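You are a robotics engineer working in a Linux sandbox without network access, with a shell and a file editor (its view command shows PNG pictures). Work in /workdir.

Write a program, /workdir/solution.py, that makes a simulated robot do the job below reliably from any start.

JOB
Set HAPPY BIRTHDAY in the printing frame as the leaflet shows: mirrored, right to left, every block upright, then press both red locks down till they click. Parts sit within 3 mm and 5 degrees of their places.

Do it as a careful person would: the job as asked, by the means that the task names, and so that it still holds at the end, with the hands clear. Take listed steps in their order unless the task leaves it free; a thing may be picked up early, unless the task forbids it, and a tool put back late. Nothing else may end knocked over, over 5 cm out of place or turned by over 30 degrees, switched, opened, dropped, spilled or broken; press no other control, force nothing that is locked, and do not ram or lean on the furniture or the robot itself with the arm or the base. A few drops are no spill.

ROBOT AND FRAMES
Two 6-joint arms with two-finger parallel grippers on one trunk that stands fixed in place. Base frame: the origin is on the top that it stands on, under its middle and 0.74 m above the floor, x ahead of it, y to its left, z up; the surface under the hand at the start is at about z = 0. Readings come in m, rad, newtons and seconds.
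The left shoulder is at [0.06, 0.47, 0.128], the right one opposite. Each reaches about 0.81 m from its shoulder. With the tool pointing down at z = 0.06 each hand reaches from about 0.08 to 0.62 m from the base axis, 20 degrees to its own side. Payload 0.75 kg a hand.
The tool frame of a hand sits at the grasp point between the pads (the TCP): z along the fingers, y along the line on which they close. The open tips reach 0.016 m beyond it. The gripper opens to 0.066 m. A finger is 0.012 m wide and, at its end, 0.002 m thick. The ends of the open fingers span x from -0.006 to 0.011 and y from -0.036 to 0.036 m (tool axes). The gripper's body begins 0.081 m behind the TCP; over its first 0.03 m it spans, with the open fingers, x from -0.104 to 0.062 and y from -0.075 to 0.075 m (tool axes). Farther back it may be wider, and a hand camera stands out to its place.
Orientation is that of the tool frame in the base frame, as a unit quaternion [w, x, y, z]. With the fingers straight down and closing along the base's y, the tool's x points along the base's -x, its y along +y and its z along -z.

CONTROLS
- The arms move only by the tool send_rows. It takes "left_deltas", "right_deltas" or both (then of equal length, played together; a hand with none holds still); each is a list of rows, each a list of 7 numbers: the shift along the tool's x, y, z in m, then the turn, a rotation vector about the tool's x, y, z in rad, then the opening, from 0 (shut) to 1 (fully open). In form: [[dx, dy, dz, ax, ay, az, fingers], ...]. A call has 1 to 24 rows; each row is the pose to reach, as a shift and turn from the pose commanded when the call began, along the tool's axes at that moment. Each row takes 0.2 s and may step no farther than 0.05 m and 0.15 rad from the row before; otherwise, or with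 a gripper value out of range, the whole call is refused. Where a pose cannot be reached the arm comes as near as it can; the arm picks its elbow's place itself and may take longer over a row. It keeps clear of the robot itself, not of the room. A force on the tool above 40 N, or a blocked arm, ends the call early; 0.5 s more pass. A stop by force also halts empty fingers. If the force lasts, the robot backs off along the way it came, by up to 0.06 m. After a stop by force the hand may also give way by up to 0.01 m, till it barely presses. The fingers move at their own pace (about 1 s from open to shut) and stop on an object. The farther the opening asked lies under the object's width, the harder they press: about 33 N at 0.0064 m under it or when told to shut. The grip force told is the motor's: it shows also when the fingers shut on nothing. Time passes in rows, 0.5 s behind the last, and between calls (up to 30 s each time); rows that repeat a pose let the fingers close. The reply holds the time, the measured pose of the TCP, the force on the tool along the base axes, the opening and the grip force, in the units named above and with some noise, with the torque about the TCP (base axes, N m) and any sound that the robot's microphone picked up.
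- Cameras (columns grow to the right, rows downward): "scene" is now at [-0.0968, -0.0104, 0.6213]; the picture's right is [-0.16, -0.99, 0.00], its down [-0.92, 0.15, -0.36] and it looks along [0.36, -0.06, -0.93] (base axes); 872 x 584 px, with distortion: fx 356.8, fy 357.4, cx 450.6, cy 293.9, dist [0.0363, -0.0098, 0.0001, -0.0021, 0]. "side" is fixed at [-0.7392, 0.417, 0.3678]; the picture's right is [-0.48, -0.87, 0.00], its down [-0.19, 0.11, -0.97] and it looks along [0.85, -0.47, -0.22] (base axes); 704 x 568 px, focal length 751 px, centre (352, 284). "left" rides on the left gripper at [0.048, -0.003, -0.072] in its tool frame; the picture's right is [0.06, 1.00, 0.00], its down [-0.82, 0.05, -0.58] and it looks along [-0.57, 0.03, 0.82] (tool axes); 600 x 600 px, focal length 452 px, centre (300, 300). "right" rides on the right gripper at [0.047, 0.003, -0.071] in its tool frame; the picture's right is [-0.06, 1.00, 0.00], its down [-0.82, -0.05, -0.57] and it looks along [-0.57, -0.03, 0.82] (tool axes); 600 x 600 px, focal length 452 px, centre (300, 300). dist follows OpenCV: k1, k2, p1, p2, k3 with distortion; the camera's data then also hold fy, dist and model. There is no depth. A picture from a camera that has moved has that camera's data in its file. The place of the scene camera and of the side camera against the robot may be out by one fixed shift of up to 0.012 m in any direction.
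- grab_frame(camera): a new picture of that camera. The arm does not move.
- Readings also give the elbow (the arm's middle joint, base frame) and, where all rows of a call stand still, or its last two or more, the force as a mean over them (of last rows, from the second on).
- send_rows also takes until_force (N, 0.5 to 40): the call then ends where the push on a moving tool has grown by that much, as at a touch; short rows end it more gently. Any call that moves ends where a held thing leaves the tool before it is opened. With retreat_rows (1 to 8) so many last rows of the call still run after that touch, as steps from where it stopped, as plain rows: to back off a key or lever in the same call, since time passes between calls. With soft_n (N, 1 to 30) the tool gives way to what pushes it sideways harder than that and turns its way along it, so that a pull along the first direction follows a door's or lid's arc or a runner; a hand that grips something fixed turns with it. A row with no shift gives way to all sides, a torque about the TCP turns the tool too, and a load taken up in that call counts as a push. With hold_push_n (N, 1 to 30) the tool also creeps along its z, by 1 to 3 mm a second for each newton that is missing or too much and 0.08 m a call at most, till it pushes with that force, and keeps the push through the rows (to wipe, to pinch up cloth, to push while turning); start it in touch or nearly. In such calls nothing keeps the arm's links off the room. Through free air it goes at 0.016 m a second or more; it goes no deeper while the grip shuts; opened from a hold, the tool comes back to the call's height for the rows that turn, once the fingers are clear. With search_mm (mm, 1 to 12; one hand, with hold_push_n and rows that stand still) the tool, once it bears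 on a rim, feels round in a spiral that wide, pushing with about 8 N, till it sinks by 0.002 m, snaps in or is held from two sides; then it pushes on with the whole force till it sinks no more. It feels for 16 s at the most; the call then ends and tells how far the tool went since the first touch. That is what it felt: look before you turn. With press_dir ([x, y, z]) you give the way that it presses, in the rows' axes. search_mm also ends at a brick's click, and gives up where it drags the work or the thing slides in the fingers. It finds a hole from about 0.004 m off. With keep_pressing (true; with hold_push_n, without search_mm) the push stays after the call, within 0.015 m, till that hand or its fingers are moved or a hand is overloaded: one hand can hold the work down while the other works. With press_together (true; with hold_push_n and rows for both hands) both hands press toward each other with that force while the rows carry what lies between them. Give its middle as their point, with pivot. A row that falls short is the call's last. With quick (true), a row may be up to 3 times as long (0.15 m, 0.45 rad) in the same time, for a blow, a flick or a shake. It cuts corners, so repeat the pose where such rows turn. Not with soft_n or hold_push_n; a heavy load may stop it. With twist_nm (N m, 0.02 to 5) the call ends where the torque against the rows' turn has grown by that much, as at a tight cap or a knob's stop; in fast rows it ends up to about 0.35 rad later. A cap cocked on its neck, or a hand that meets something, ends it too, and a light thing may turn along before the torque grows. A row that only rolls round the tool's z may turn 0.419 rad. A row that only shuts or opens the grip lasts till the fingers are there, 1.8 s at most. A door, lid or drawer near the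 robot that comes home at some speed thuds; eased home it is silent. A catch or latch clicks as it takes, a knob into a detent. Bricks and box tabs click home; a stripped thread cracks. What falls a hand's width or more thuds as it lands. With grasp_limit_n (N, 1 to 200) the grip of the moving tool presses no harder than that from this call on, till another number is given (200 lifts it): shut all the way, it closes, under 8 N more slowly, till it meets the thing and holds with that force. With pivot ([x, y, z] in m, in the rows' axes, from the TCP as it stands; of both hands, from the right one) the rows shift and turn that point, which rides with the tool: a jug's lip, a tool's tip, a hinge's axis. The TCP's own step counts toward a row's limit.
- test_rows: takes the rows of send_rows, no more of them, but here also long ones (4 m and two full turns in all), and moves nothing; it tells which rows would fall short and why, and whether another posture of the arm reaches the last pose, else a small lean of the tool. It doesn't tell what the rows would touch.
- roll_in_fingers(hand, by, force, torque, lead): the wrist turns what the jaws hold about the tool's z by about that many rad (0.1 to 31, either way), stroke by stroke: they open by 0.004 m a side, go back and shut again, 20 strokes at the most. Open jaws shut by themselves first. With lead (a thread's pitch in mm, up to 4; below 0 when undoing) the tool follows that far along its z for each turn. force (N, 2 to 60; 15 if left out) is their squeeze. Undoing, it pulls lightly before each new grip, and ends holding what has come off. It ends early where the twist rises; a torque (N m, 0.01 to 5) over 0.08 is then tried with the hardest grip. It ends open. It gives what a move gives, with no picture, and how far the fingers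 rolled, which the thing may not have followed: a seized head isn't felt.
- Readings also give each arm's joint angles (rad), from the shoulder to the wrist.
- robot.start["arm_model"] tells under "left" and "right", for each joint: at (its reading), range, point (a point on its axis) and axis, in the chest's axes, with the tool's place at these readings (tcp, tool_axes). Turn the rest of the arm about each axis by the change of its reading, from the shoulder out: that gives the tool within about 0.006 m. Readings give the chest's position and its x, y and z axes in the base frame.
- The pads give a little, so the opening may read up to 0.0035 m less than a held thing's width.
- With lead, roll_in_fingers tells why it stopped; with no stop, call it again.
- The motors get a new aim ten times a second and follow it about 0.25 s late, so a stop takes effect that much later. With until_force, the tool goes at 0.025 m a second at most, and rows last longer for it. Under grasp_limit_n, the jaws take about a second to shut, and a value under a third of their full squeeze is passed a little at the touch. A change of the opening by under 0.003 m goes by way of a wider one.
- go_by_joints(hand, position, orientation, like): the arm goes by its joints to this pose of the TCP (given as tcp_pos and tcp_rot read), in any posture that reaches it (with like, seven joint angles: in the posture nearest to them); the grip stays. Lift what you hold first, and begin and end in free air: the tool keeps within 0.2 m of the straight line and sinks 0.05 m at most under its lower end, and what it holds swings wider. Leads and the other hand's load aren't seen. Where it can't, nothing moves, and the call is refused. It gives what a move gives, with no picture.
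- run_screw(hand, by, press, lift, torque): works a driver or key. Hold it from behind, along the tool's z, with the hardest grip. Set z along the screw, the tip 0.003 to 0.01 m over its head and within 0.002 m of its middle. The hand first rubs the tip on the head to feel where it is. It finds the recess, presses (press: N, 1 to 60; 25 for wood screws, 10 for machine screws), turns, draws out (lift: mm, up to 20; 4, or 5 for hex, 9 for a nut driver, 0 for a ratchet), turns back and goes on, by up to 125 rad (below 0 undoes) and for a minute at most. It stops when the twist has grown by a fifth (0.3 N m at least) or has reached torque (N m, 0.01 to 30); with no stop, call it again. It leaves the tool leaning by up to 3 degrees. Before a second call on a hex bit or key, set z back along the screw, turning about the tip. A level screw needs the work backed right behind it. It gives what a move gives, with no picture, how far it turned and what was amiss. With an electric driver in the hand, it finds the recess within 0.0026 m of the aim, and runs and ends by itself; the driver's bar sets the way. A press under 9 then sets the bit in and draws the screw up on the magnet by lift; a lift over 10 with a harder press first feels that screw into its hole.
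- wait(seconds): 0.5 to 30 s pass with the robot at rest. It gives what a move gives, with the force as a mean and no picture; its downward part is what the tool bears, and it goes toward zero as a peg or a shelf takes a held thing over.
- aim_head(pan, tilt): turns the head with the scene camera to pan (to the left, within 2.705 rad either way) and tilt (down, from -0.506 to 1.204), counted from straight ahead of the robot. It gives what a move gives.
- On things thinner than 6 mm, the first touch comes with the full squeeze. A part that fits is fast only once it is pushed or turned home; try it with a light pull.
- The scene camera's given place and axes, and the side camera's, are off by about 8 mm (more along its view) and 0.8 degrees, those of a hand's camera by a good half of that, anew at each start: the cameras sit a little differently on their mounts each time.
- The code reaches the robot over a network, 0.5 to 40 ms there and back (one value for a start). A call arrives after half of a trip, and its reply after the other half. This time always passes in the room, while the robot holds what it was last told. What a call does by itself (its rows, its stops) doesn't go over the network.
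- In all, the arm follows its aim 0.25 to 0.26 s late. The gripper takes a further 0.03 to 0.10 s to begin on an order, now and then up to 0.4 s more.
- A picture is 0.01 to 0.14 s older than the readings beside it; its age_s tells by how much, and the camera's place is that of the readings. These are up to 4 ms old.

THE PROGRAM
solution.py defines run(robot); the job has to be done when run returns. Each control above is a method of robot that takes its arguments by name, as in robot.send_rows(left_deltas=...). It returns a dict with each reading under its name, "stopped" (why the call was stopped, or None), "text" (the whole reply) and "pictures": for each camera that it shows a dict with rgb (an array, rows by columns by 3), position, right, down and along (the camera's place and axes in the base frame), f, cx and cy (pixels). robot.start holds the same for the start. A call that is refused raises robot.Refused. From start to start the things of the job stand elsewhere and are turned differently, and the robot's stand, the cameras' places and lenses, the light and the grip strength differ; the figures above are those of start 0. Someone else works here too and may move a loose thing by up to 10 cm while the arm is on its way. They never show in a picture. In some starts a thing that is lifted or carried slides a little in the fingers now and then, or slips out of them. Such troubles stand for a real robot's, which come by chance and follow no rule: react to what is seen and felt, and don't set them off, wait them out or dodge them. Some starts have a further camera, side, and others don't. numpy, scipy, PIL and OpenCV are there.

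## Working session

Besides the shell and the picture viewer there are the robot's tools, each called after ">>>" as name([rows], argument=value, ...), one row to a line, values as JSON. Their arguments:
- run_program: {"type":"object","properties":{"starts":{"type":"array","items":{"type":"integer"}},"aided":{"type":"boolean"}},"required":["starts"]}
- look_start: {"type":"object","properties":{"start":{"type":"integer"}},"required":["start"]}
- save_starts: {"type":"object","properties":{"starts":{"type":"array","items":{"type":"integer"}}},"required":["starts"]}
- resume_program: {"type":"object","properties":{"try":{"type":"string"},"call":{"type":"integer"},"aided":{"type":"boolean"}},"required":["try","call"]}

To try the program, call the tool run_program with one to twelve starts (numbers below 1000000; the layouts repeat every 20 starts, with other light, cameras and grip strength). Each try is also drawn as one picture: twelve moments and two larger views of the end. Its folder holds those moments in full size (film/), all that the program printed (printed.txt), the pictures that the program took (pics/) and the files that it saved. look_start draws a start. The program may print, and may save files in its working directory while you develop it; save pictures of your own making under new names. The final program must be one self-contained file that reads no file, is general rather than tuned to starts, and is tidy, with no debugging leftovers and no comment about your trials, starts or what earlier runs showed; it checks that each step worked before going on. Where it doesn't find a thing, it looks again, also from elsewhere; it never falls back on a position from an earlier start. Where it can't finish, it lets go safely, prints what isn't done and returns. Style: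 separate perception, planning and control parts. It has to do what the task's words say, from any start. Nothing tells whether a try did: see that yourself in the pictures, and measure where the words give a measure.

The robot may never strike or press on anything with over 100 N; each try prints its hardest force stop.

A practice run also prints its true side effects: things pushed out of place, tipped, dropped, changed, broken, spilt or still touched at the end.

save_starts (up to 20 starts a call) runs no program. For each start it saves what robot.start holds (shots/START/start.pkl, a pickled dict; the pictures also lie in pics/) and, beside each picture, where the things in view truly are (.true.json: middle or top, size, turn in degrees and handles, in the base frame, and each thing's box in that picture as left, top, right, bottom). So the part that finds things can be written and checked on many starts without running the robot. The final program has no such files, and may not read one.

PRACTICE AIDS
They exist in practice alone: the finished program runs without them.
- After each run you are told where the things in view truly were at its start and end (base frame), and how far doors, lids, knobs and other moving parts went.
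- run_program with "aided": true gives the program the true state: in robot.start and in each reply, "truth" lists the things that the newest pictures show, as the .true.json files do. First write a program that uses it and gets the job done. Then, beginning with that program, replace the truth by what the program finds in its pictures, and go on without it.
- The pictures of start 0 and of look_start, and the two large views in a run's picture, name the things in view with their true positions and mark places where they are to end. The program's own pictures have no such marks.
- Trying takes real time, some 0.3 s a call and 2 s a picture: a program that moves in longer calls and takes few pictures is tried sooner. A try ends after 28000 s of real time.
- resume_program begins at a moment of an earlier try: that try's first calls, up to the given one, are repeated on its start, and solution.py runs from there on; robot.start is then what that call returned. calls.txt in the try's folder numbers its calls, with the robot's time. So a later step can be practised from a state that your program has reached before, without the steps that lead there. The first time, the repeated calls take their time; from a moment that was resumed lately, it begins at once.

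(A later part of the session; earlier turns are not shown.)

```bash
cd /workdir && cat parts/d_things.py parts/d_tumbled.py
```

```text
# ======================================================================================================
# Perception: fingers, frame and parts
# ======================================================================================================

WORK_AREA = ((-40.0, 360.0), (-440.0, 440.0))
MATCH_CELL, MATCH_HALF, MATCH_SHIFT = 0.8, 26, 11  # a template's cell; its half size and its shifts, in cells
MATCH_YAWS = np.arange(-180, 180, 10) * DEG


def white_of(picture):
    """The colour of the table: that of the less wood-coloured among the well lit pixels."""
    pixels = picture["rgb"][::4, ::4].reshape(-1, 3).astype(float)
    pixels = pixels[pixels.sum(1) > 0.5 * np.percentile(pixels.sum(1), 80)]
    shares = 3 * pixels / pixels.sum(1, keepdims=True)
    warmth = shares[:, 0] - shares[:, 2]
    return np.median(shares[warmth <= np.percentile(warmth, 40)], 0)


def plan_grid(x_range, y_range, z, cell):
    """Points of a level plane, laid out as a picture from above: +x up, +y to the left."""
    x, y = np.meshgrid(np.arange(x_range[1], x_range[0] - cell / 2, -cell),
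                       np.arange(y_range[1], y_range[0] - cell / 2, -cell), indexing="ij")
    return np.stack([x, y, np.full_like(x, z)], -1)


def blobs(mask, grid, least_area, most_area):
    """The points of each patch of a mask over a grid of 1 mm."""
    count, labels, stats, _ = cv2.connectedComponentsWithStats(mask.astype(np.uint8))
    return [grid[labels == k] for k in range(1, count) if least_area <= stats[k, cv2.CC_STAT_AREA] <= most_area]


def disc(radius):
    return cv2.getStructuringElement(cv2.MORPH_ELLIPSE, (2 * radius + 1, 2 * radius + 1))


# ---- fingers -----------------------------------------------------------------------------------------

def finger_solids(opening):
    """What the fingers hide from their hand's camera, as convex solids in the tool's axes."""
    solids = []
    for side in (1, -1):
        outline = finger_outline(opening, side)
        root = [outline[1] + 2.6 * (outline[0] - outline[1]), outline[3] + 1.9 * (outline[4] - outline[3])]
        solids.append(np.vstack([outline, root, root[1] + (0, 40 * side, 0)]))
    return solids


def fit_mount(picture, mount, opening):
    """Where a hand's camera really sits on the tool, by the fingers in its picture; None if unclear."""
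    def model(eye, reach):
        edges = Edges()
        for side in (1, -1):
            outline = finger_outline(opening, side)
            edges.line(outline[0], outline[1], (1, 0, 0), LIGHT, 1, 1.2)
            edges.line(outline[2], outline[3], (0, -side, 0), LIGHT, 1, 0.6)
            edges.line(outline[3], outline[4], (0, -side, 0), LIGHT, 1, 1.5)
        return edges

    fit = fit_edges([View(picture, mount)], model, Pose.at(), [4] * 3 + [0.004] * 3, (60, 40, 20, 10, 5, 3, 2))
    return fit.pose.inv @ mount if fit.support > 0.75 else None


# ---- frame -------------------------------------------------------------------------------------------

def rectangle_sides(x_range, y_range, z):
    """Start, end and outward direction of each side."""
    (x0, x1), (y0, y1) = x_range, y_range
    return [(vec(x1, y0, z), vec(x1, y1, z), vec(1, 0, 0)), (vec(x0, y0, z), vec(x0, y1, z), vec(-1, 0, 0)),
            (vec(x0, y1, z), vec(x1, y1, z), vec(0, 1, 0)), (vec(x0, y0, z), vec(x1, y0, z), vec(0, -1, 0))]


def wall_angle(eye, start, end, facing, height):
    """The angle under which a wall below an edge appears; negative if it is turned away."""
    nearest = np.clip(eye, start, end)
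    return height * ((eye - nearest) @ facing) / max(eye[2] - start[2], 1) / np.linalg.norm(eye - nearest)


def frame_model(eye, reach):
    """The coloured marks first; the grey edges, which are easily mixed up, only once the fit is close."""
    edges = Edges()
    for start, end, outward in rectangle_sides(BAR_X, (-BAR_HALF_LENGTH, BAR_HALF_LENGTH), BAR_TOP):
        edges.line(start, end, outward, YELLOW if reach > 4 else LIGHT, -1, 3 if outward[0] else 1.2, weight=2)
    around = np.array([turn(k * 30 * DEG * UP)[:, 0] for k in range(12)])
    for x in ROW_X:
        edges.add(vec(x, DOT_Y, FRAME_FLOOR) + DOT_RADIUS * around, np.cross(UP, around), around, RED, -1, 2)
    if reach > 9:
        return edges
    (x, y), (across, along) = FRAME_HALF, CHANNEL_HALF
    for start, end, outward in rectangle_sides((-x, x), (-y, y), FRAME_TOP):
        angle = wall_angle(eye, start, end, outward, FRAME_TOP)
        if not -0.002 < angle < 0.009:
            edges.line(start, end, outward, LIGHT, 0 if angle < 0 else -1, 4)
    if reach > 4:
        return edges
    wall = (CHANNEL_RIM - FRAME_FLOOR) * UP
    for x in ROW_X:
        for start, end, outward in rectangle_sides((x - across, x + across), (-along, along), CHANNEL_RIM):
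            if wall_angle(eye, start, end, -outward, wall[2]) > 0.009:
                edges.line(start, end, outward, LIGHT, 1, 4 if outward[0] else 2, weight=0.5)
                edges.line(start - wall, end - wall, outward, LIGHT, -1, 4 if outward[0] else 2, weight=0.5)
    return edges


def spot_frames(view):
    """Rough poses of the frame, from patches that look like its yellow bar; the likeliest first."""
    grid = plan_grid(*WORK_AREA, BAR_TOP, 1.0)
    yellow, in_sight = view.sample(blur(view.features[YELLOW], 1), grid)
    red, _ = view.sample(view.features[RED], grid)
    found = []
    for points in blobs((yellow > 0.15) & (yellow > 1.3 * red) & in_sight, grid, 400, 2000):
        (x, y), sides, degrees = cv2.minAreaRect(points[:, :2].astype(np.float32))
        yaw = wrap((degrees + (90 if sides[0] > sides[1] else 0)) * DEG, np.pi)
        misfit = abs(max(sides) - 2 * BAR_HALF_LENGTH) / 20 + abs(min(sides) - np.ptp(BAR_X)) / 6
        if misfit < 2:
            found.append((misfit, Pose.at(x, y, 0, yaw) @ Pose.at(-np.mean(BAR_X))))
    return [pose for _, pose in sorted(found, key=lambda item: item[0])]


def fit_frame(view, guess, solids=(), rough=False):
    """The frame near a guess, behind some solids; None if the picture does not bear it out."""
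    spread = [8, 8, 8, 0.05, 0.05, 0.05] if rough else [3, 3, 1.5, 0.008, 0.008, 0.03]
    reaches = (30, 15, 8, 6, 3, 2) if rough else (14, 8, 6, 3, 2)
    fit = fit_edges([view.behind(solids)], frame_model, guess, spread, reaches)
    note("  frame", fit.support, fit.matched, degs((guess.inv @ fit.pose).step))  # dev
    return fit if fit.support > 0.6 and fit.matched > (40 if rough else 20) else None


def find_frame(view, guesses=(), solids=()):
    """The frame, roughly where it is guessed or wherever else its bar shows; None if it isn't seen."""
    fits = (fit_frame(view, guess, solids, rough=True) for guess in [*guesses, *spot_frames(view)])
    return next((fit for fit in fits if fit), None)


# ---- parts -------------------------------------------------------------------------------------------

def glyph_edges(kind, eye):
    """The border between the raised glyph, its flanks included, and the wood."""
    points, normals = glyph_outline(kind)
    rays = eye - points - GLYPH_TOP * UP
    facing = ((rays * normals).sum(1) > 0)[:, None]
    sweep = rays / rays[:, 2:] * (GLYPH_TOP - BODY_HEIGHT) * np.where(facing, 1, -1)
    free = ~np.any([on_glyph(kind, points + 0.8 * normals + share * sweep) for share in np.linspace(0, 1, 4)], 0)
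    behind = points + 0.5 * normals + np.where(facing, 0, sweep)
    free &= (abs(behind[:, :2]) < half_size(kind)).all(1)
    points = points + np.where(facing, BODY_HEIGHT, GLYPH_TOP) * UP
    edges = Edges()
    edges.add(points[free], np.cross(UP, normals[free]), normals[free], BARE, 1)
    return edges


def body_edges(kind, eye, spacing=1.0):
    """The edges of a block's body that are turned to the eye; of a lock, which is rounded, only its outline."""
    rounding, feature, sign = (LOCK_ROUNDING, PAINT, -1) if kind == LOCK else (0.0, LIGHT, 0)
    half = vec(*half_size(kind), body_height(kind) / 2) - rounding
    middle, axes, edges = body_height(kind) / 2 * UP, np.eye(3), Edges()
    for (i, j, k), a, b in itertools.product(((0, 1, 2), (1, 2, 0), (2, 0, 1)), (1, -1), (1, -1)):
        centre = middle + a * half[i] * axes[i] + b * half[j] * axes[j]
        ray = eye - centre
        faces_seen = sum((a * ray[i] > 0, b * ray[j] > 0))
        if faces_seen == 1 or faces_seen == 2 and kind != LOCK:
            outward = unit(ray[j] * axes[i] - ray[i] * axes[j])
            outward *= np.sign(outward @ (centre - middle))
            centre += rounding * outward
            edges.line(centre - half[k] * axes[k], centre + half[k] * axes[k], outward, feature, sign, spacing)
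    return edges


def screened(points, eye, boxes):
    """Which points are hidden from the eye by boxes close to them; a box is a pose and its corners."""
    rays = points[:, None] + np.arange(0, 30, 1.5)[:, None] * unit(eye - points)[:, None]
    hidden = np.zeros(len(points), bool)
    for pose, corners in boxes:
        local = pose.inv(rays)
        hidden |= ((local > corners.min(0) - 0.5) & (local < corners.max(0) + 0.5)).all(-1).any(-1)
    return hidden


def fit_part(view, part, spread, reaches, boxes=()):
    """A part near where it is thought to be, and the share of its edges that the picture bears out."""
    def model(eye, reach):
        edges = (glyph_edges if glyph_shows else body_edges)(part.kind, eye)
        edges.rows = [edges.table[~screened(part.pose(edges.table[:, :3]), view.pose.p, boxes)]]
        return edges

    glyph_shows = part.kind != LOCK and unit(part.pose.inv(view.pose.p) - GLYPH_TOP * UP)[2] > 0.3
    fit = fit_edges([view], model, part.pose, spread, reaches)
    return Part(part.kind, fit.pose), fit.support


def fit_body(views, part, spread, reaches):
    """As fit_part, but by the edges of the body alone, and in any number of pictures."""
    fit = fit_edges(views, lambda eye, _: body_edges(part.kind, eye), part.pose, spread, reaches)
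    return Part(part.kind, fit.pose), fit.support


def dot_solids(frame):
    """The red dots in the channels, which must not be taken for a piece of a lock."""
    return [frame(box_corners(*(vec(x, DOT_Y, FRAME_FLOOR) + k * vec(DOT_RADIUS, DOT_RADIUS, 0) for k in (-1, 1))))
            for x in ROW_X]


def fit_held(view, part, tool, frame):
    """The part in the fingers, which may have slid or swung between the pads; None if it isn't seen."""
    view = view.behind(dot_solids(frame) if part.kind == LOCK else [], only=True)
    free = abs(part.pose.R.T @ tool.R[:, 1]) < 0.5
    spread = np.r_[np.where(free, 2.0, 0.7), np.where(free, 0.02, 0.06)]
    best, support = fit_part(view, part, spread, reaches=(14, 8, 4, 2))
    if support < 0.8:
        pads = tool @ Pose.at(*(PAD_END - 4 * UP))
        for aside, down, swing in itertools.product((0, -4, 4), (0, 4, 8, -4), (0, -0.25, 0.25)):
            slid = part.within(pads @ Pose.from_step(vec(aside, 0, down, 0, swing, 0)) @ pads.inv)
            other, its_support = fit_part(view, slid, spread * 1.5, reaches=(14, 8, 4, 2))
            if its_support > support + 0.05:
                best, support = other, its_support
    note("  held", support, degs((part.pose.inv @ best.pose).step))  # dev
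    return best if support > 0.55 else None


@lru_cache
def glyph_templates(kind):
    """For each of the yaws tried: the glyph and the block's top face, seen from above."""
    half = MATCH_CELL * MATCH_HALF
    grid = plan_grid((-half, half), (-half, half), 0, MATCH_CELL)
    points = np.array([Pose.at(yaw=-yaw)(grid) for yaw in MATCH_YAWS])
    return on_glyph(kind, points), (abs(points[..., :2]) < half_size(kind)).all(-1)


def match_glyph(view, spot, kind):
    """The upright block of a kind that best matches the picture round a spot on its top, and how well."""
    half, side = MATCH_CELL * (MATCH_HALF + MATCH_SHIFT), 2 * MATCH_HALF + 1
    grid = plan_grid((-half, half), (-half, half), 0, MATCH_CELL) + spot
    wood, in_sight = view.sample(view.warmth, grid)
    windows = sliding_window_view(wood * in_sight, (side, side)).reshape(-1, side * side).T
    ray = spot - view.pose.p
    sweep = ray[:2] / -ray[2] * (GLYPH_TOP - BODY_HEIGHT) / MATCH_CELL
    shifts = [np.round(share * sweep).astype(int) for share in (0, 0.5, 1)]
    glyphs, tops = glyph_templates(kind)
    dark = np.any([np.roll(glyphs, shift, (1, 2)) for shift in shifts], 0)
    masks = (np.roll(tops, shifts[-1], (1, 2)) | dark).reshape(len(dark), -1).astype(np.float32)
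    area = masks.sum(1, keepdims=True)
    light = masks - dark.reshape(len(dark), -1)
    light = unit(light - masks * light.sum(1, keepdims=True) / area)
    variance = masks @ windows ** 2 - (masks @ windows) ** 2 / area
    scores = light @ windows / np.sqrt(np.maximum(variance, 0) + 9 * area)
    yaw, place = np.unravel_index(scores.argmax(), scores.shape)
    row, column = divmod(place, 2 * MATCH_SHIFT + 1)
    foot = grid[row + MATCH_HALF, column + MATCH_HALF] - GLYPH_TOP * UP
    return Part(kind, Pose.at(*foot, MATCH_YAWS[yaw])), scores.max()


def glyph_spots(view, z):
    """Where narrow colourless strokes lie within wood, taken to be at the height z."""
    grid = plan_grid(*WORK_AREA, z, 1.0)
    wood, in_sight = view.sample(view.warmth, grid)
    filled = cv2.morphologyEx(wood * in_sight, cv2.MORPH_CLOSE, disc(5))
    strokes = np.clip((filled - wood) / np.maximum(filled, 25) - 0.3, 0, 0.4) * 2.5 * in_sight
    density = blur(cv2.filter2D(strokes, -1, disc(12) / disc(12).sum()), 3)
    return list(grid[(density > 0.07) & (density == cv2.dilate(density, disc(9)))])


def red_patches(view, z):
    grid = plan_grid(*WORK_AREA, z, 1.0)
    red, in_sight = view.sample(blur(view.features[RED], 0.7), grid)
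    return blobs((red > 0.22) & in_sight, grid, 180, 1200)


def match_lock(view, patch, foot_z):
    """The upright lock whose outline best covers a red patch, and how well."""
    def outline(points):
        return cv2.convexHull(view.project(points).astype(np.float32))

    seen, (x, y, _) = outline(patch), patch.mean(0)
    best_score, best = -1, None
    for yaw in np.arange(-90, 90, 5) * DEG:
        lock = Part(LOCK, Pose.at(x, y, foot_z, yaw))
        drawn = outline(lock.corners)
        shared = cv2.intersectConvexConvex(seen, drawn)[0]
        score = shared / (cv2.contourArea(seen) + cv2.contourArea(drawn) - shared)
        if score > best_score:
            best_score, best = score, lock
    return best, best_score


def in_plain_sight(view, spot):
    """Whether a part with its top at this spot would be seen whole, and steeply enough to read."""
    around = spot + box_corners((-13, -13, 0), (13, 13, 0))
    return unit(view.pose.p - spot)[2] > 0.7 and view.shows(view.project(around)).all()


def least_turned(part):
    """Of the two ways to take a part that looks the same after half a turn, the one that faces ahead."""
    if part.kind in SYMMETRIC and part.pose.R[0, 0] < 0:
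        return part.body_turned(turn(np.pi * UP))
    return part


def read_block(view, spot, kinds):
    """The block under a spot and how sure that is: the best matches of the kinds are tried on the edges."""
    matches = sorted((match_glyph(view, spot, kind) for kind in kinds), key=lambda match: -match[1])
    tried = []
    for guess, score in matches[:3]:
        part, support = fit_part(view, guess, [3, 3, 5, 0.005, 0.005, 0.1], reaches=(5, 3, 2))
        tried.append((part, (2 * score + support) / 3))
    return max(tried, key=lambda match: match[1])


def read_lock(view, patch):
    guess, _ = match_lock(view, patch, TRAY_TOP)
    return fit_part(view, guess, [3, 3, 3, 0.005, 0.005, 0.2], reaches=(10, 6, 3, 2))


def find_parts(view, known=()):
    """The upright parts that are in plain sight, apart from some known ones."""
    def worth_reading(spot):
        return in_plain_sight(view, spot) and clearance(spot, known) > 3

    found = [read_block(view, spot, STROKES) for spot in glyph_spots(view, TRAY_TOP + GLYPH_TOP) if worth_reading(spot)]
    found += [read_lock(view, patch) for patch in red_patches(view, TRAY_TOP + 10) if worth_reading(patch.mean(0))]
    note([(p.kind, round(float(s), 2), p.pose.p) for p, s in found])  # dev
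    parts = []
    for part, score in sorted(found, key=lambda match: -match[1]):
        if score > 0.79 and clearance(part.middle, [*known, *parts]) > 3:
            parts.append(least_turned(part))
    return parts


def confirm(view, part, boxes=()):
    """A resting part from close by; None if it isn't where it was thought to be."""
    spread, reaches = [2, 2, 2, 0.015, 0.015, 0.06], (14, 8, 4, 2)
    seen, support = fit_part(view, part, spread, reaches, boxes)
    if part.tumbled and support < 0.7:  # its place is less sure, and so is the side that its glyph is on
        shifts = [view.pose.R @ vec(x, y, 0) for x, y in itertools.product((0, -3.5, 3.5), repeat=2)]
        fits = [fit_body([view], part.moved_to(part.middle + shift), spread, reaches) for shift in shifts]
        seen, support = max([(seen, support), *fits], key=lambda fit: fit[1])
    note("  confirm", part.kind, support, degs((part.pose.inv @ seen.pose).step))  # dev
    return seen if support > (0.55 if part.tumbled else 0.7) else None


# ---- parts that have tumbled -------------------------------------------------------------------------

EDGE_DIRECTIONS = 12
CUBE_TURNS = Rotation.create_group("O").as_matrix().round()
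AXIS_SWAPS = [R for R in CUBE_TURNS if (R.sum(0)[:2] > 0).all()]  # the six ways to name a box's axes
HALF_TURNS = [R for R in CUBE_TURNS if R.diagonal().all()]  # after these a box looks the same
LYING = [turn(yaw * DEG * UP) @ np.roll(np.eye(3), k, 0) for k in range(3) for yaw in range(0, 180, 15)]
LEANING = [turn(vec(x, y, 0) * DEG) @ R for x, y in itertools.product(range(-45, 46, 15), repeat=2)
           if np.hypot(x, y) < 47 for R in LYING]


class EdgeMaps:
    """For each direction, how clear an edge of a part runs that way within some pixels of each pixel."""

    def __init__(self, view, kind, slack):
        feature = PAINT if kind == LOCK else LIGHT
        fine, wide = (np.dstack(np.gradient(blur(view.features[feature], sigma))) for sigma in (1.2, 3.5))
        maps = []
        for angle in np.arange(EDGE_DIRECTIONS) * np.pi / EDGE_DIRECTIONS:
            across, along = vec(np.cos(angle), -np.sin(angle)), vec(np.sin(angle), np.cos(angle))
            contrast = (abs(fine @ across) - abs(fine @ along) - 0.8 * abs(wide @ across)) / LEAST_CONTRAST[feature]
            clear = np.clip((contrast - 0.3) / 1.2, 0, 1) * (view.hidden == 0)
            maps.append(blur(cv2.dilate(clear, disc(slack)), slack / 2))
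        self.view, self.maps = view, np.array(maps)

    def scores(self, part, middles):
        """How well the edges of a part's body are borne out, with its middle moved to each of some pixels."""
        table = body_edges(part.kind, part.pose.inv(self.view.pose.p), spacing=5).table
        pixels, ahead = (self.view.project(part.pose(table[:, 0:3] + k * table[:, 3:6])) for k in (0, 1))
        directions = np.arctan2(*(ahead - pixels).T[::-1]) / np.pi * EDGE_DIRECTIONS
        cells = np.c_[np.round(directions) % EDGE_DIRECTIONS, (pixels - self.view.project(part.middle))[:, ::-1]]
        strides = np.array(self.maps.strides) // self.maps.itemsize
        places = np.round(cells).astype(int) @ strides
        return self.maps.take(places[:, None] + np.round(middles).astype(int) @ strides[:0:-1], mode="clip").mean(0)


def match_body(edge_maps, kind, middles, orientations):
    """For each orientation, the best of some places for a part's middle, and its score; the best first."""
    pixels, matches = [maps.view.project(middles) for maps in edge_maps], []
    for R in orientations:
        part = Part(kind, Pose(R, np.zeros(3))).moved_to(middles.mean(0))
        scores = np.mean([maps.scores(part, own) for maps, own in zip(edge_maps, pixels)], 0)
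        matches.append((part.moved_to(middles[scores.argmax()]), scores.max()))
    return sorted(matches, key=lambda match: -match[1])


def spot_bodies(view, kind):
    """Where something of a part's colour and size seems to lie; the likeliest spot first."""
    grid = plan_grid(*WORK_AREA, TRAY_TOP + 12, 1.5)
    colour, in_sight = view.sample(blur(view.features[RED if kind == LOCK else WOOD] * (view.hidden == 0), 6), grid)
    points = grid[(colour > (0.2 if kind == LOCK else 0.06)) & in_sight]
    tiles, maps = points[:, :2] // 50, [EdgeMaps(view, kind, slack=2)]
    matches = [match_body(maps, kind, points[(tiles == tile).all(1)], LYING)[0] for tile in np.unique(tiles, axis=0)]
    matches.sort(key=lambda match: -match[1])
    note("  bodies", [(p.middle, s) for p, s in matches[:5]])  # dev
    return [part.middle for part, score in matches if score > 0.68 and in_plain_sight(view, part.middle)]


def ink_evidence(view, valleys, part):
    """How much of a block's picture is dark and pale where its glyph would show, less a share for doubt."""
    x, y = half_size(part.kind)
    body = view.covered_by([part.pose(box_corners((-x, -y, 0), (x, y, BODY_HEIGHT)))]) > 0
    grid = plan_grid((-x, x), (-y, y), 0, 0.3)
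    points = grid[on_glyph(part.kind, grid)] + np.linspace(BODY_HEIGHT + 0.5, GLYPH_TOP, 6)[:, None, None] * UP
    pixels = view.project(part.pose(points))
    glyph = np.zeros_like(body)
    glyph[tuple(np.round(pixels[view.shows(pixels)]).astype(int).T[::-1])] = True
    if part.pose.inv(view.pose.p)[2] < BODY_HEIGHT:
        glyph &= ~body
    if not body.any():
        return 0.0
    wood = view.features[WOOD]
    pale = np.clip(2.2 - 2 * wood[glyph] / max(np.median(wood[body]), 0.05), 0, 1)
    return (np.clip(valleys[glyph] / 0.6, 0, 1) * pale - 0.2).sum() / (body | glyph).sum()


def read_tumbled(views, kind, spot, known):
    """A part in whatever way it lies near a spot, from close pictures; None if they show only known ones.

    Its body's edges tell the pose but for half turns, and the ink tells on which side the glyph is.
    """
    near = np.arange(-18, 19, 2)
    middles = np.array(list(itertools.product(spot[0] + near, spot[1] + near, np.arange(7, 44, 3))))
    middles = middles[clearance(middles, known) > 5]
    matches = match_body([EdgeMaps(view, kind, slack=3) for view in views], kind, middles, LEANING)
    valleys = [cv2.morphologyEx(blur(view.features[LIGHT], 0.7), cv2.MORPH_BLACKHAT, disc(9)) for view in views]
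    readings = []
    for (guess, _), swap in itertools.product(matches[:3], AXIS_SWAPS):
        part, _ = fit_body(views, guess.body_turned(swap), [3] * 3 + [0.15] * 3, (8, 5, 3, 2))
        singly, supports = zip(*(fit_body([view], part, [1] * 3 + [0.01] * 3, (5, 3, 2)) for view in views))
        for half_turn in HALF_TURNS:
            turned = part.body_turned(half_turn)
            if kind == LOCK:
                evidence = 0.001 * turned.pose.R[2, 2]
            else:
                evidence = np.mean([ink_evidence(view, valley, seen.body_turned(half_turn))
                                    for view, valley, seen in zip(views, valleys, singly)])
            readings.append((np.mean(supports) + 8 * evidence, np.mean(supports), turned))
    _, support, part = max(readings, key=lambda reading: reading[0])
    note("  tumbled", kind, matches[0][1], support, _, part.middle, part.bottom, part.pose.tilt / DEG)  # dev
    if support < 0.65 or part.bottom < -5 or clearance(part.middle, known) < 5:
        return None
    return replace(least_turned(part), tumbled=True)
```

```bash
cd /workdir && cat parts/e_body.py parts/f_plan.py
```

```text
# ======================================================================================================
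# Perception: where the hands really are
# ======================================================================================================

JOINTS = [0, 1, 3, 4, 5, 6]  # the robot lists a seventh that it doesn't have


def read_tool(reading, side):
    w, x, y, z = reading[f"{side}_tcp_rot"]
    return Pose(Rotation.from_quat([x, y, z, w]).as_matrix(), 1000 * np.array(reading[f"{side}_tcp_pos"]))


class Chain:
    """The joints of an arm as the robot describes them."""

    def __init__(self, start, side):
        model, chest = start["arm_model"][side], np.array(start["chest position"])
        self.zero = np.array(model["at"])[JOINTS]
        self.limits = np.array(model["range"])[JOINTS].T
        self.axes = unit(np.array(model["axis"])[JOINTS])
        self.points = 1000 * (np.array(model["point"])[JOINTS] + chest)
        self.tool = Pose(turn(rotvec_of(np.array(model["tool_axes"]).T)), 1000 * (np.array(model["tcp"]) + chest))

    def links(self, joints):
        """The tool's pose, and each joint's axis and a point on it."""
        link, axes, points = Pose.at(), [], []
        for axis, point, R in zip(self.axes, self.points, turn(self.axes * (joints - self.zero)[:, None])):
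            axes.append(link.R @ axis)
            points.append(link(point))
            link = link @ Pose(R, point - R @ point)
        return link @ self.tool, np.array(axes), np.array(points)

    def forward(self, joints):
        return self.links(joints)[0]

    def inverse(self, goal, joints):
        """The joint angles for a pose, in the posture nearest to the given ones."""
        for _ in range(40):
            tool, axes, points = self.links(joints)
            jacobian = np.hstack([np.cross(axes, tool.p - points), axes]).T
            step = np.linalg.lstsq(jacobian, tool.error_to(goal), rcond=None)[0]
            joints = joints + step * min(1.0, 0.4 / max(abs(step).max(), 1e-9))
            if abs(step).max() < 1e-4:
                break
        return joints


@dataclass
class Body:
    """An arm as it truly is: its joints are off their readings, and its camera off its mount."""
    chain: Chain
    mount: Pose
    offsets: np.ndarray = field(default_factory=lambda: np.zeros(6))
    flange: Pose = Pose.at()
    base: Pose = Pose.at()  # makes it agree with the other arm on where things are

    @property
    def shoulder(self):
        return self.base(self.chain.points[1])

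    def tool(self, joints):
        return self.base @ self.chain.forward(joints + self.offsets) @ self.flange

    def joints_for(self, tool, near):
        """The joint readings at which the tool is at a pose; None if that is out of reach."""
        joints = self.chain.inverse(self.base.inv @ tool @ self.flange.inv, near + self.offsets) - self.offsets
        low, high = self.chain.limits
        there = abs(self.tool(joints).error_to(tool)).max() < 0.01
        return joints if there and (low + 0.03 < joints).all() and (joints < high - 0.03).all() else None


def calibrate(body, sightings):
    """The body and the frame's pose that explain some sightings of the frame, and the worst misfit.

    A sighting holds the joint readings, the frame's pose as the camera saw it and that fit's information.
    """
    spread = np.r_[0.008, 0.02, 0.02, [0.04] * 3, [0.7] * 3, [0.002] * 3, 100, 100, 1]
    noise = np.diag(np.r_[[0.12] * 3, [0.0008] * 3] ** 2)
    weights = [np.linalg.cholesky(np.linalg.inv(np.linalg.inv(information + 1e-3 * np.eye(6)) + noise)).T
               for _, _, information in sightings]
    first = body.tool(sightings[0][0]) @ body.mount @ sightings[0][1]

    def unpack(x):
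        frame = Pose.at(first.p[0] + x[12], first.p[1] + x[13], 0, first.yaw + x[14])
        return replace(body, offsets=x[:6], flange=Pose.from_step(x[6:12])), frame

    def misfits(x):
        trial, frame = unpack(x)
        return np.array([(frame.inv @ trial.tool(joints) @ trial.mount @ seen).step for joints, seen, _ in sightings])

    def residuals(x):
        return np.concatenate([w @ miss for w, miss in zip(weights, misfits(x))] + [x / spread])

    best = least_squares(residuals, np.zeros(15), x_scale=spread).x
    return *unpack(best), np.linalg.norm(misfits(best)[:, :3], axis=1).max()

# ======================================================================================================
# Planning
# ======================================================================================================

GRIP_HEIGHT = 10.5  # of the fingers' ends over a part's foot: they stay clear of the frame when it is set
CARRY_HEIGHT = 41.0  # of a carried part's foot: over all that stands on the trays and in the frame
WRIST_LENGTH = 195.0  # from the wrist to the TCP
LEAST_REACH, EASY_REACH, FULL_REACH = 140.0, 565.0, 592.0  # from the shoulder to the wrist
GRIPPER_BODY = np.array([(x, y, z) for x in np.linspace(-104, 62, 12) for y in np.linspace(-75, 75, 11)
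                         for z in (-81, -111) if min(abs(x), abs(y)) < 40])
TILTS = vec(-32, -16, 0, 16, 32, 46) * DEG  # at which a part can be taken or put down; above 0 the camera dips
MOST_DROP = 18 * DEG  # by which a part may still have to tip when it is let go


@dataclass(eq=False)
class Slot:
    """A place in the frame, and the part that has been set there; both in the frame's axes."""
    kind: str
    row: int
    place: Pose
    part: Part = None
    pressed: bool = False
    steps: int = 0  # that have been taken for its sake

    def __str__(self):
        return f"{self.kind} in the {('far', 'near')[self.row]} row"

    def holds(self, part):
        """Whether a part, in the frame's axes, sits well here."""
        across, along, up = part.pose.p - self.place.p
        askew = np.linalg.norm(rotvec_of(part.pose.R))
        if self.kind == LOCK:
            return abs(across) < 2 and abs(along) < 2.5 and up < LOCK_TRAVEL + 2.5 and askew < 10 * DEG
        return abs(across) < 1.5 and -2 < along < 2.8 and up < 3 and askew < 4 * DEG


def on_frame(part, frame, margin=0.0):
    return (abs(frame.inv(part.middle)[:2]) < vec(*FRAME_HALF) + margin).all()


def lay_out():
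    """The slots in the order of the leaflet: the far row, the near row, then the locks."""
    blocks, locks = [], []
    for row, kinds in enumerate(ROWS):
        end = -CHANNEL_HALF[1]
        for kind in kinds:
            blocks.append(Slot(kind, row, Pose.at(ROW_X[row], end + WIDTHS[kind] / 2, FRAME_FLOOR)))
            end += WIDTHS[kind]
        locks.append(Slot(LOCK, row, Pose.at(ROW_X[row], (end + CHANNEL_HALF[1]) / 2 + 0.3, FRAME_FLOOR)))
    return blocks + locks


# ---- where to look from ------------------------------------------------------------------------------

def hand_down(x, y, z, heading):
    """A tool pose with the fingers pointing down and the camera toward a heading."""
    return Pose.at(x, y, z, heading) @ Pose(np.diag([1.0, -1.0, -1.0]), np.zeros(3))


def backed(tool, distance):
    return tool @ Pose.at(z=-distance)


def rest_pose(sign):
    return hand_down(190, sign * 330, 190, sign * 90 * DEG)


def viewpoint(spot, height, heading, slope=0.5):
    """A tool pose at some height from which the camera has a spot in plain sight between the fingers."""
    back = slope * (height + 71 - spot[2]) - 47
    x, y = spot[:2] + back * vec(np.cos(heading), np.sin(heading))
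    return hand_down(np.clip(x, 120 if abs(y) < 160 else 20, 250), np.clip(y, -340, 340), height, heading)


def close_viewpoints(spot, heading):
    """Tool poses for a close look at a spot: from the left, from nearly straight above and from the right."""
    return [viewpoint(spot, 100, heading + aslant * DEG, slope) for aslant, slope in ((-40, 0.55), (0, 0.2), (40, 0.55))]


def calibration_pose(frame, sign, number):
    """A tool pose over the frame; any four in a row differ enough to tell the joints' errors apart."""
    x, y, z, yaw = ((0, 45, 150, 0), (25, -30, 95, 14), (-25, 5, 70, -14), (15, 75, 80, -8))[number % 4]
    middle = Pose.at(np.clip(frame.p[0], 145, 215), frame.p[1], 12 * (number // 4), np.clip(frame.yaw, -0.3, 0.3))
    return middle @ hand_down(x, sign * y, z, sign * (90 + yaw) * DEG)


def search_spots(scene):
    """Spots that cover all that is wood-coloured in the scene picture, bar the frame's yellow mark."""
    grid = plan_grid((10, 300), (-380, 380), 12, 1.0)
    wood, red, yellow, light = (scene.sample(blur(scene.features[k], 1), grid)[0] for k in (WOOD, RED, YELLOW, LIGHT))
    bar = cv2.dilate(((yellow > 0.15) & (yellow > 1.3 * red)).astype(np.uint8), disc(5)) > 0
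    spots = []
    for points in blobs((wood > 0.07) & (light > 4.8) & ~bar, grid, 200, np.inf):
        centred = points - points.mean(0)
        along = centred @ np.linalg.svd(centred, full_matrices=False)[2][0]
        spots += [band.mean(0) for band in np.array_split(points[np.argsort(along)], int(np.ptp(along) // 100) + 1)]
    return spots


def sweep_spots():
    """Spots that cover all of the table that the hands work on."""
    return [vec(x, y, 12) for k, y in enumerate(range(300, -301, -120)) for x in (40, 120, 200, 280)[::(-1) ** k]]


# ---- how to take a part ------------------------------------------------------------------------------

def strain(body, tool):
    """How awkward a tool pose is for an arm; infinite if it is out of reach or too near to something."""
    shoulder, housing = body.shoulder, tool(GRIPPER_BODY)
    outward = tool(vec(0, 0, -WRIST_LENGTH)) - shoulder
    reach = np.linalg.norm(outward)
    twist = abs(wrap(np.arctan2(tool.R[0, 1], -tool.R[1, 1]) - np.arctan2(-outward[1], -outward[0])))
    from_shoulder = np.linalg.norm(housing[:, :2] - shoulder[:2], axis=1).min()
    from_trunk = np.linalg.norm(housing[:, :2], axis=1).min()
    folded = min(reach, np.linalg.norm(outward - 70 * tool.R[:, 2])) < LEAST_REACH
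    if folded or reach > FULL_REACH or twist > 155 * DEG:
        return np.inf
    if from_shoulder < 62 or from_trunk < 23 or housing[:, 2].min() < 33:
        return np.inf
    toward_leaflet = (housing[:, 0] - 0.3 * housing[:, 2] - 290).max()
    crowding = max(0, reach - EASY_REACH) / 10 + max(0, 85 - from_shoulder) / 10 + max(0, toward_leaflet) / 10
    return crowding + reach / 1000 + (twist / (90 * DEG)) ** 2 + 3 * np.arccos(min(-tool.R[2, 2], 1.0))


@lru_cache
def finger_points(opening):
    """Points all over the lower parts of both fingers, in the tool's axes."""
    rise, share, thick, side = np.array(list(itertools.product(range(0, 29, 4), (0, 0.5, 1), (0, 0.5, 1), (1, -1)))).T
    x = (-4.7 - 0.36 * rise) * (1 - share) + (5.3 + 0.2 * rise) * share
    return PAD_END + np.c_[x, side * (opening / 2 + thick * (2 + 0.44 * rise)), -rise]


@dataclass
class Surroundings:
    """What the fingers must keep clear of."""
    frame: Pose
    parts: list

    def room(self, tool, opening, floor):
        points = tool(finger_points(opening))
        near = [part for part in self.parts if np.linalg.norm(part.middle - tool.p) < 90]
        over_frame = box_distances(self.frame.inv(points), FRAME_BOX) + 2
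        return np.min([points[:, 2] - floor, over_frame, clearance(points, near)])

    def opening_for(self, tool, width, floor):
        """The opening that leaves the most room round a part of some width, and that room."""
        shut = self.room(tool, width, floor) + 1.5
        room, opening = max((min(self.room(tool, width + 2 * side, floor), shut, side, 4.5), width + 2 * side)
                            for side in (7.0, 4.5, 3.2, 2.2))
        return opening, room


@dataclass
class Plan:
    """How an arm takes a part, and where it puts that down first if it can't go straight into its slot."""
    arm: object
    held: Pose  # the part in the tool's axes
    width: float
    opening: float
    cost: float
    detour: Pose = None


def held_for_setting(kind, sign, lean):
    """The grip across a part's depth, with the camera toward its own arm and the wrist leaning that way.

    On a narrow part the pads sit to the left, so that they don't reach over the neighbour on the right.
    """
    aside = np.clip(11 - WIDTHS[kind] / 2, 0, 3.5)
    pads = hand_down(0, aside, GRIP_HEIGHT + 5 * abs(np.sin(lean)), sign * 90 * DEG)
    return (pads @ Pose.from_step(vec(0, 0, 0, 0, -lean, 0)) @ Pose.at(*-PAD_END)).inv


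def setting_plans(arm, part, slot, around):
    """The ways to take a part so that it can go straight into a slot."""
    width, place = 2 * half_size(part.kind)[0], around.frame @ slot.place
    for lean in vec(0, 4, 8, 12, 16, 20, -6, -12) * DEG:
        held = held_for_setting(part.kind, arm.sign, lean)
        tool = part.pose @ held.inv
        if -tool.R[2, 2] > np.cos(TILTS[-1]):
            opening, room = around.opening_for(tool, width, part.bottom)
            cost = strain(arm.body, tool) + strain(arm.body, place.shifted(33 * UP) @ held.inv)
            if room > 1.2 and cost < 9:
                yield Plan(arm, held, width, opening, cost + max(0, 3 - room))


def grasp_across(part, closing, tilt, rise=0.0):
    """The tool's pose for a grip on a part as it lies: the fingers shut along a direction and are tilted about it."""
    fingers = turn(-tilt * closing) @ unit(closing[2] * closing - UP)
    pads = Pose(np.c_[np.cross(closing, fingers), closing, fingers], part.pose(GRIP_HEIGHT * UP) + rise * UP)
    return pads @ Pose.at(*-PAD_END)


def disorder(arm, part, frame):
    """How much turning a part still needs before it can be set. On its side, it has to lie handy for that."""
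    up = part.pose.R[:, 2]
    if up[2] > 0.7:
        return 4 * abs(wrap(part.pose.yaw - frame.yaw, np.pi if part.kind in SYMMETRIC else 2 * np.pi))
    if up[2] < -0.7:
        return 100
    grasps = [grasp_across(part, np.sign(tilt) * np.cross(up, UP), tilt) for tilt in (TILTS[0], TILTS[-1])]
    return 55 + min(20, *(strain(arm.body, tool) for tool in grasps))


def ways_down(arm, load, spot, frame):
    """The ways to put a held part down on a spot: the cost, and the part's pose as it is let go."""
    for face in (*load.pose.R.T, *-load.pose.R.T):
        needed = np.arctan2(face[0], face[2])  # the tilt that brings this face to the bottom
        tilt = np.clip(needed, TILTS[0], TILTS[-1])
        if abs(face[1]) > 0.5 or abs(needed - tilt) > MOST_DROP:
            continue
        for heading in arm.heading + np.arange(-120, 121, 15) * DEG:
            part = load.turned_to(hand_down(0, 0, 0, heading).R @ turn(vec(0, -tilt, 0)) @ load.pose.R)
            part = part.within(Pose.at(*(spot - np.r_[part.middle[:2], part.bottom])))
            resting, drop = squared_up(part.pose.R)
            cost = strain(arm.body, part.pose @ load.pose.inv) + 12 * drop
            if cost < np.inf:
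                yield cost + disorder(arm, part.turned_to(resting), frame), part.pose


def detour_plans(arm, part, spots, around):
    """The ways to take a part as it lies, and to put it down on a spot so that it is easier to set."""
    for axis, way, tilt, rise in itertools.product((0, 1), (1, -1), TILTS, (0, 3.5)):
        closing, width = way * part.pose.R[:, axis], 2 * half_size(part.kind)[axis]
        if abs(closing[2]) > 0.65:
            continue
        tool = grasp_across(part, closing, tilt, rise)
        opening, room = around.opening_for(tool, width, part.bottom)
        cost = strain(arm.body, tool) + max(0, 3 - room) + rise
        if room > 1.0 and cost < np.inf:
            load = part.within(tool.inv)
            for spot in spots:
                for further, pose in ways_down(arm, load, spot, around.frame):
                    yield Plan(arm, load.pose, width, opening, cost + further, pose)


def free_spots(arm, vacated, others):
    """The two of some vacated spots that have the most room and are handy for an arm."""
    def merit(spot):
        from_shoulder = np.linalg.norm((spot - arm.body.shoulder)[:2])
        return min(clearance(spot, others), 60) - abs(from_shoulder - 300) / 10

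    ranked = sorted(vacated, key=merit, reverse=True)
    return ranked[:1] + [spot for spot in ranked if np.linalg.norm(spot - ranked[0]) > 30 and merit(spot) > 20][:1]


def aversion(tool, mishaps):
    """The further cost of a tool pose that is like some at which a step has failed."""
    alike = sum(np.linalg.norm(pose.p - tool.p) < 15 and (pose.R * tool.R).sum() > 2.85 for pose in mishaps)
    return (0, 1, 6, np.inf)[min(alike, 3)]


def best_plan(plans, part, mishaps):
    """The cheapest plan that the arm's joints allow; None if there is none."""
    def tools(plan):
        return [pose @ plan.held.inv for pose in (part.pose, plan.detour) if pose]

    def cost(plan):
        return plan.cost + sum(aversion(tool, mishaps) for tool in tools(plan))

    ranked = sorted((plan for plan in plans if plan.cost < np.inf), key=cost)
    return next((plan for plan in ranked if cost(plan) < np.inf and all(map(plan.arm.reaches, tools(plan)))), None)
```

```bash
cd /workdir && cat parts/g_arm.py
```

```text
# ======================================================================================================
# Control
# ======================================================================================================

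TRAVEL, GENTLE, CREEP = 30.0, 12.0, 4.0  # the longest step of a row
MOST_ROWS, LONGEST_ROW, WIDEST_ROW = 24, 47.0, 0.14
GRIP_FORCE = 25.0

# A joint comes to rest off its command: it sags under the weight beyond it, and stiction holds it back.
WEIGHTS = vec(0.46, 0.72, 0.28)  # the shares that act at the elbow, the wrist and the TCP
SOFTNESS = vec(0, 3.5, 3.3, 18.8, 14.3, 0) * 1e-5  # radians of sag to a millimetre of lever
STICTION = vec(5.1, 2.3, 3.5, 1.7, 1.8, 5.0) / 1000
STICTION_BY_SAG = vec(0, 0.53, 0.53, 0.15, 0.15, 0)
NEGLIGIBLE = vec(0.7, 0.8, 0.8, 2, 2, 4) / 1000  # a joint isn't driven for less


class Setback(Exception):
    """A step didn't work; the text says what was found."""


def lead(chain, joints, directions):
    """The pose to command so that the joints, each driven in its direction or not at all, end as given."""
    tool, axes, points = chain.links(joints)
    levers = np.array([-np.cross(axes, mass - points)[:, 2] for mass in (points[2], points[4], tool.p)])
    levers[0, 2:] = levers[1, 3:] = 0
    sag = SOFTNESS * (WEIGHTS @ levers)
    return chain.forward(joints - sag + directions * (STICTION + STICTION_BY_SAG * abs(sag)))


def in_short_steps(start, poses):
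    """The poses, with more put between them where a row would step too far."""
    rows = []
    for before, pose in zip([start] + poses, poses):
        error = before.error_to(pose)
        count = int(max(np.linalg.norm(error[:3]) / LONGEST_ROW, np.linalg.norm(error[3:]) / WIDEST_ROW)) + 1
        rows += [before.toward(pose, k / count) for k in range(1, count)] + [pose]
    return rows


class Arm:
    """One arm with its gripper and camera. Poses are those of the true tool, as far as that is known."""

    def __init__(self, robot, side):
        self.robot, self.side, self.sign = robot, side, 1 if side == "left" else -1
        self.heading = self.sign * 90 * DEG  # the way that the camera stands out when this arm works
        self.chain = Chain(robot.start, side)
        self.body = Body(self.chain, read_tool(robot.start, side).inv @ camera_pose(robot.start["pictures"][side]))
        self.white = None
        self.joints, self.clicks = self.chain.zero, 0
        self.frame = None  # as this arm has last seen it
        self.load = None  # the part in the fingers, in the tool's axes
        self.take_reading(robot.start)
        self.commanded = lead(self.chain, self.joints, 0)
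        self.opening = FULL_OPENING

    @property
    def tool(self):
        return self.body.tool(self.joints)

    def reaches(self, tool):
        """Whether the joints allow a pose and the way to it along the fingers, clear of the robot's body."""
        joints, poses = self.chain.zero, []
        for pose in [rest_pose(self.sign).toward(backed(tool, 70), share) for share in (0, 0.3, 0.6, 1)] + [tool]:
            joints = self.body.joints_for(pose, joints)
            if joints is None:
                return False
            poses.append(self.chain.forward(joints))
        verdict = self.ask("test_rows", **self.rows_for(poses)).get(f"{self.side} hand would fall short", "")
        if verdict: note("  short", verdict[:120])  # dev
        rows_short, _, reason = verdict.partition("(")
        return not {"4", "5"} & set(rows_short) or "other arm" in reason  # that one makes way

    def rows_for(self, poses):
        steps = [(self.commanded.inv @ pose).step for pose in poses]
        rows = np.array([[*step[:3] / 1000, *step[3:], self.opening / FULL_OPENING] for step in steps])
        return {f"{self.side}_deltas": rows.tolist()}

    def take_reading(self, reading):
        self.reading = reading
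        self.width = 1000 * reading[f"{self.side}_gripper_width"]
        self.joints = self.chain.inverse(read_tool(reading, self.side), self.joints)
        self.clicks += any(sound in str(reading.get("heard")) for sound in ("click", "snap"))
        if reading.get("heard"): note("HEARD", reading["heard"])  # dev

    def ask(self, control, **arguments):
        try:
            return getattr(self.robot, control)(**arguments)
        except self.robot.Refused as refusal:
            raise Setback(f"the robot refused a move: {refusal}") from None

    def snap(self):
        picture = self.robot.grab_frame(camera=self.side)["pictures"][self.side]
        if self.white is None:
            self.white = white_of(picture)
        return picture

    def view_of(self, picture):
        fingers = [self.tool(solid) for solid in finger_solids(self.width)]
        return View(picture, self.tool @ self.body.mount, self.white).behind(fingers, grow=6)

    def look(self):
        return self.view_of(self.snap())

    def send(self, poses, **options):
        """Command some poses, one a row."""
        poses = in_short_steps(self.commanded, poses)
        for first in range(0, len(poses), MOST_ROWS):
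            batch = poses[first:first + MOST_ROWS]
            self.take_reading(self.ask("send_rows", **self.rows_for(batch), **options))
            self.commanded = lead(self.chain, self.joints, 0) if self.reading["stopped"] else batch[-1]
            if self.reading["stopped"]: note("STOPPED", self.reading["stopped"], self.width, self.tool.p)  # dev
            if self.load and self.width < 8:
                raise Setback(f"the {self.load.kind} has slipped out of the fingers")
            if self.reading["stopped"]:
                raise Setback(self.reading["stopped"])

    def move(self, *goals, pace=TRAVEL, give=8.0):
        """Go through some poses in straight lines, and see that the last is reached within some give."""
        start, joints, poses = self.tool, self.joints, []
        before = joints  # dev
        for goal in goals:
            error = start.error_to(goal)
            length = max(np.linalg.norm(error[:3]), 300 * np.linalg.norm(error[3:]))
            shares = np.sin(np.linspace(0, np.pi / 2, int(np.pi / 2 * length / pace) + 2)) ** 2
            for share, stride in zip(shares[1:], np.diff(shares)):
                previous, joints = joints, self.body.joints_for(start.toward(goal, share), joints)
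                if joints is None:
                    raise Setback(f"a pose is out of the {self.side} arm's reach")
                directions = np.sign(joints - previous) * (abs(joints - previous) > stride * NEGLIGIBLE)
                poses.append(lead(self.chain, joints, directions))
            start = goal
        self.send(poses + poses[-1:])
        TRACE.append(dict(side=self.side, before=before, want=joints, got=self.joints, directions=directions, touching=False, pace=pace, error=(goal.inv @ self.tool).step, force=self.reading[self.side + "_force"], goal=goal.p, call=self.robot.count))  # dev
        if np.linalg.norm(self.tool.p - start.p) > give:
            raise Setback(f"something holds the {self.side} arm back")

    def settle(self, goal, tolerance, tries=8):
        """Nudge the hand till it is at the goal, within a shift and a turn about each of the tool's axes.

        Only what is too far off is put right, so that the other joints rest. Where a nudge falls short,
        the next one aims beyond the goal.
        """
        tolerance, beyond = np.array(tolerance) * vec(1, 1, 1, DEG, DEG, DEG), np.zeros(6)
        miss = (goal.inv @ self.tool).step
        count = self.robot.count  # dev
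        for _ in range(tries):
            off = abs(miss) > tolerance
            if not off.any():
                break
            self.move(goal @ Pose.from_step(np.where(off, beyond, miss)), pace=CREEP)
            before, miss = miss, (goal.inv @ self.tool).step
            beyond = np.where(off & (before * miss > 0), np.clip(beyond - 0.6 * miss, -3 * tolerance, 3 * tolerance), 0)
        note("  settled", self.robot.count - count, degs(miss))  # dev
        if (abs(miss) > 3 * tolerance).any():
            raise Setback(f"the {self.side} hand doesn't come to its place")

    def sink(self, goal):
        """Go down to a pose by short moves; less far if the hand falls behind, as its load meets something."""
        drop, lags = self.tool.p[2] - goal.p[2], []
        for height in np.linspace(drop, 0, int(abs(drop) / 4) + 2)[1:]:
            self.move(goal.shifted(height * UP), pace=CREEP, give=14)
            lags.append(self.tool.p[2] - goal.p[2] - height)
            if lags[-1] > min(lags) + 3:
                break
        note("  sunk", height, np.array(lags))  # dev

    def rise_to(self, z):
        """A pose straight above the tool, with the fingers' ends at some height at least."""
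        return self.tool.shifted(UP * max(0.0, z - self.tool(PAD_END)[2]))

    def travel(self, goal, opening=FULL_OPENING):
        """Take the empty hand somewhere, over all that stands on the table."""
        if self.tool(PAD_END)[2] < 45:
            self.move(self.rise_to(58), pace=GENTLE)
        self.opening = opening
        self.move(goal)

    def restate_command(self):
        """Tell the robot the commanded pose anew. Rows count from it, and a stop leaves it unknown."""
        x, y, z, w = Rotation.from_matrix(self.commanded.R).as_quat().tolist()
        self.take_reading(self.ask("go_by_joints", hand=self.side, position=(self.commanded.p / 1000).tolist(),
                                   orientation=[w, x, y, z], like=self.reading[f"{self.side}_joint angles"]))

    def park(self):
        self.travel(rest_pose(self.sign))
        self.restate_command()

    def grip(self):
        self.opening = 0.0
        self.send([self.commanded], grasp_limit_n=GRIP_FORCE)

    def let_go(self, opening):
        self.opening, self.load = opening, None
        self.send([self.commanded])
```

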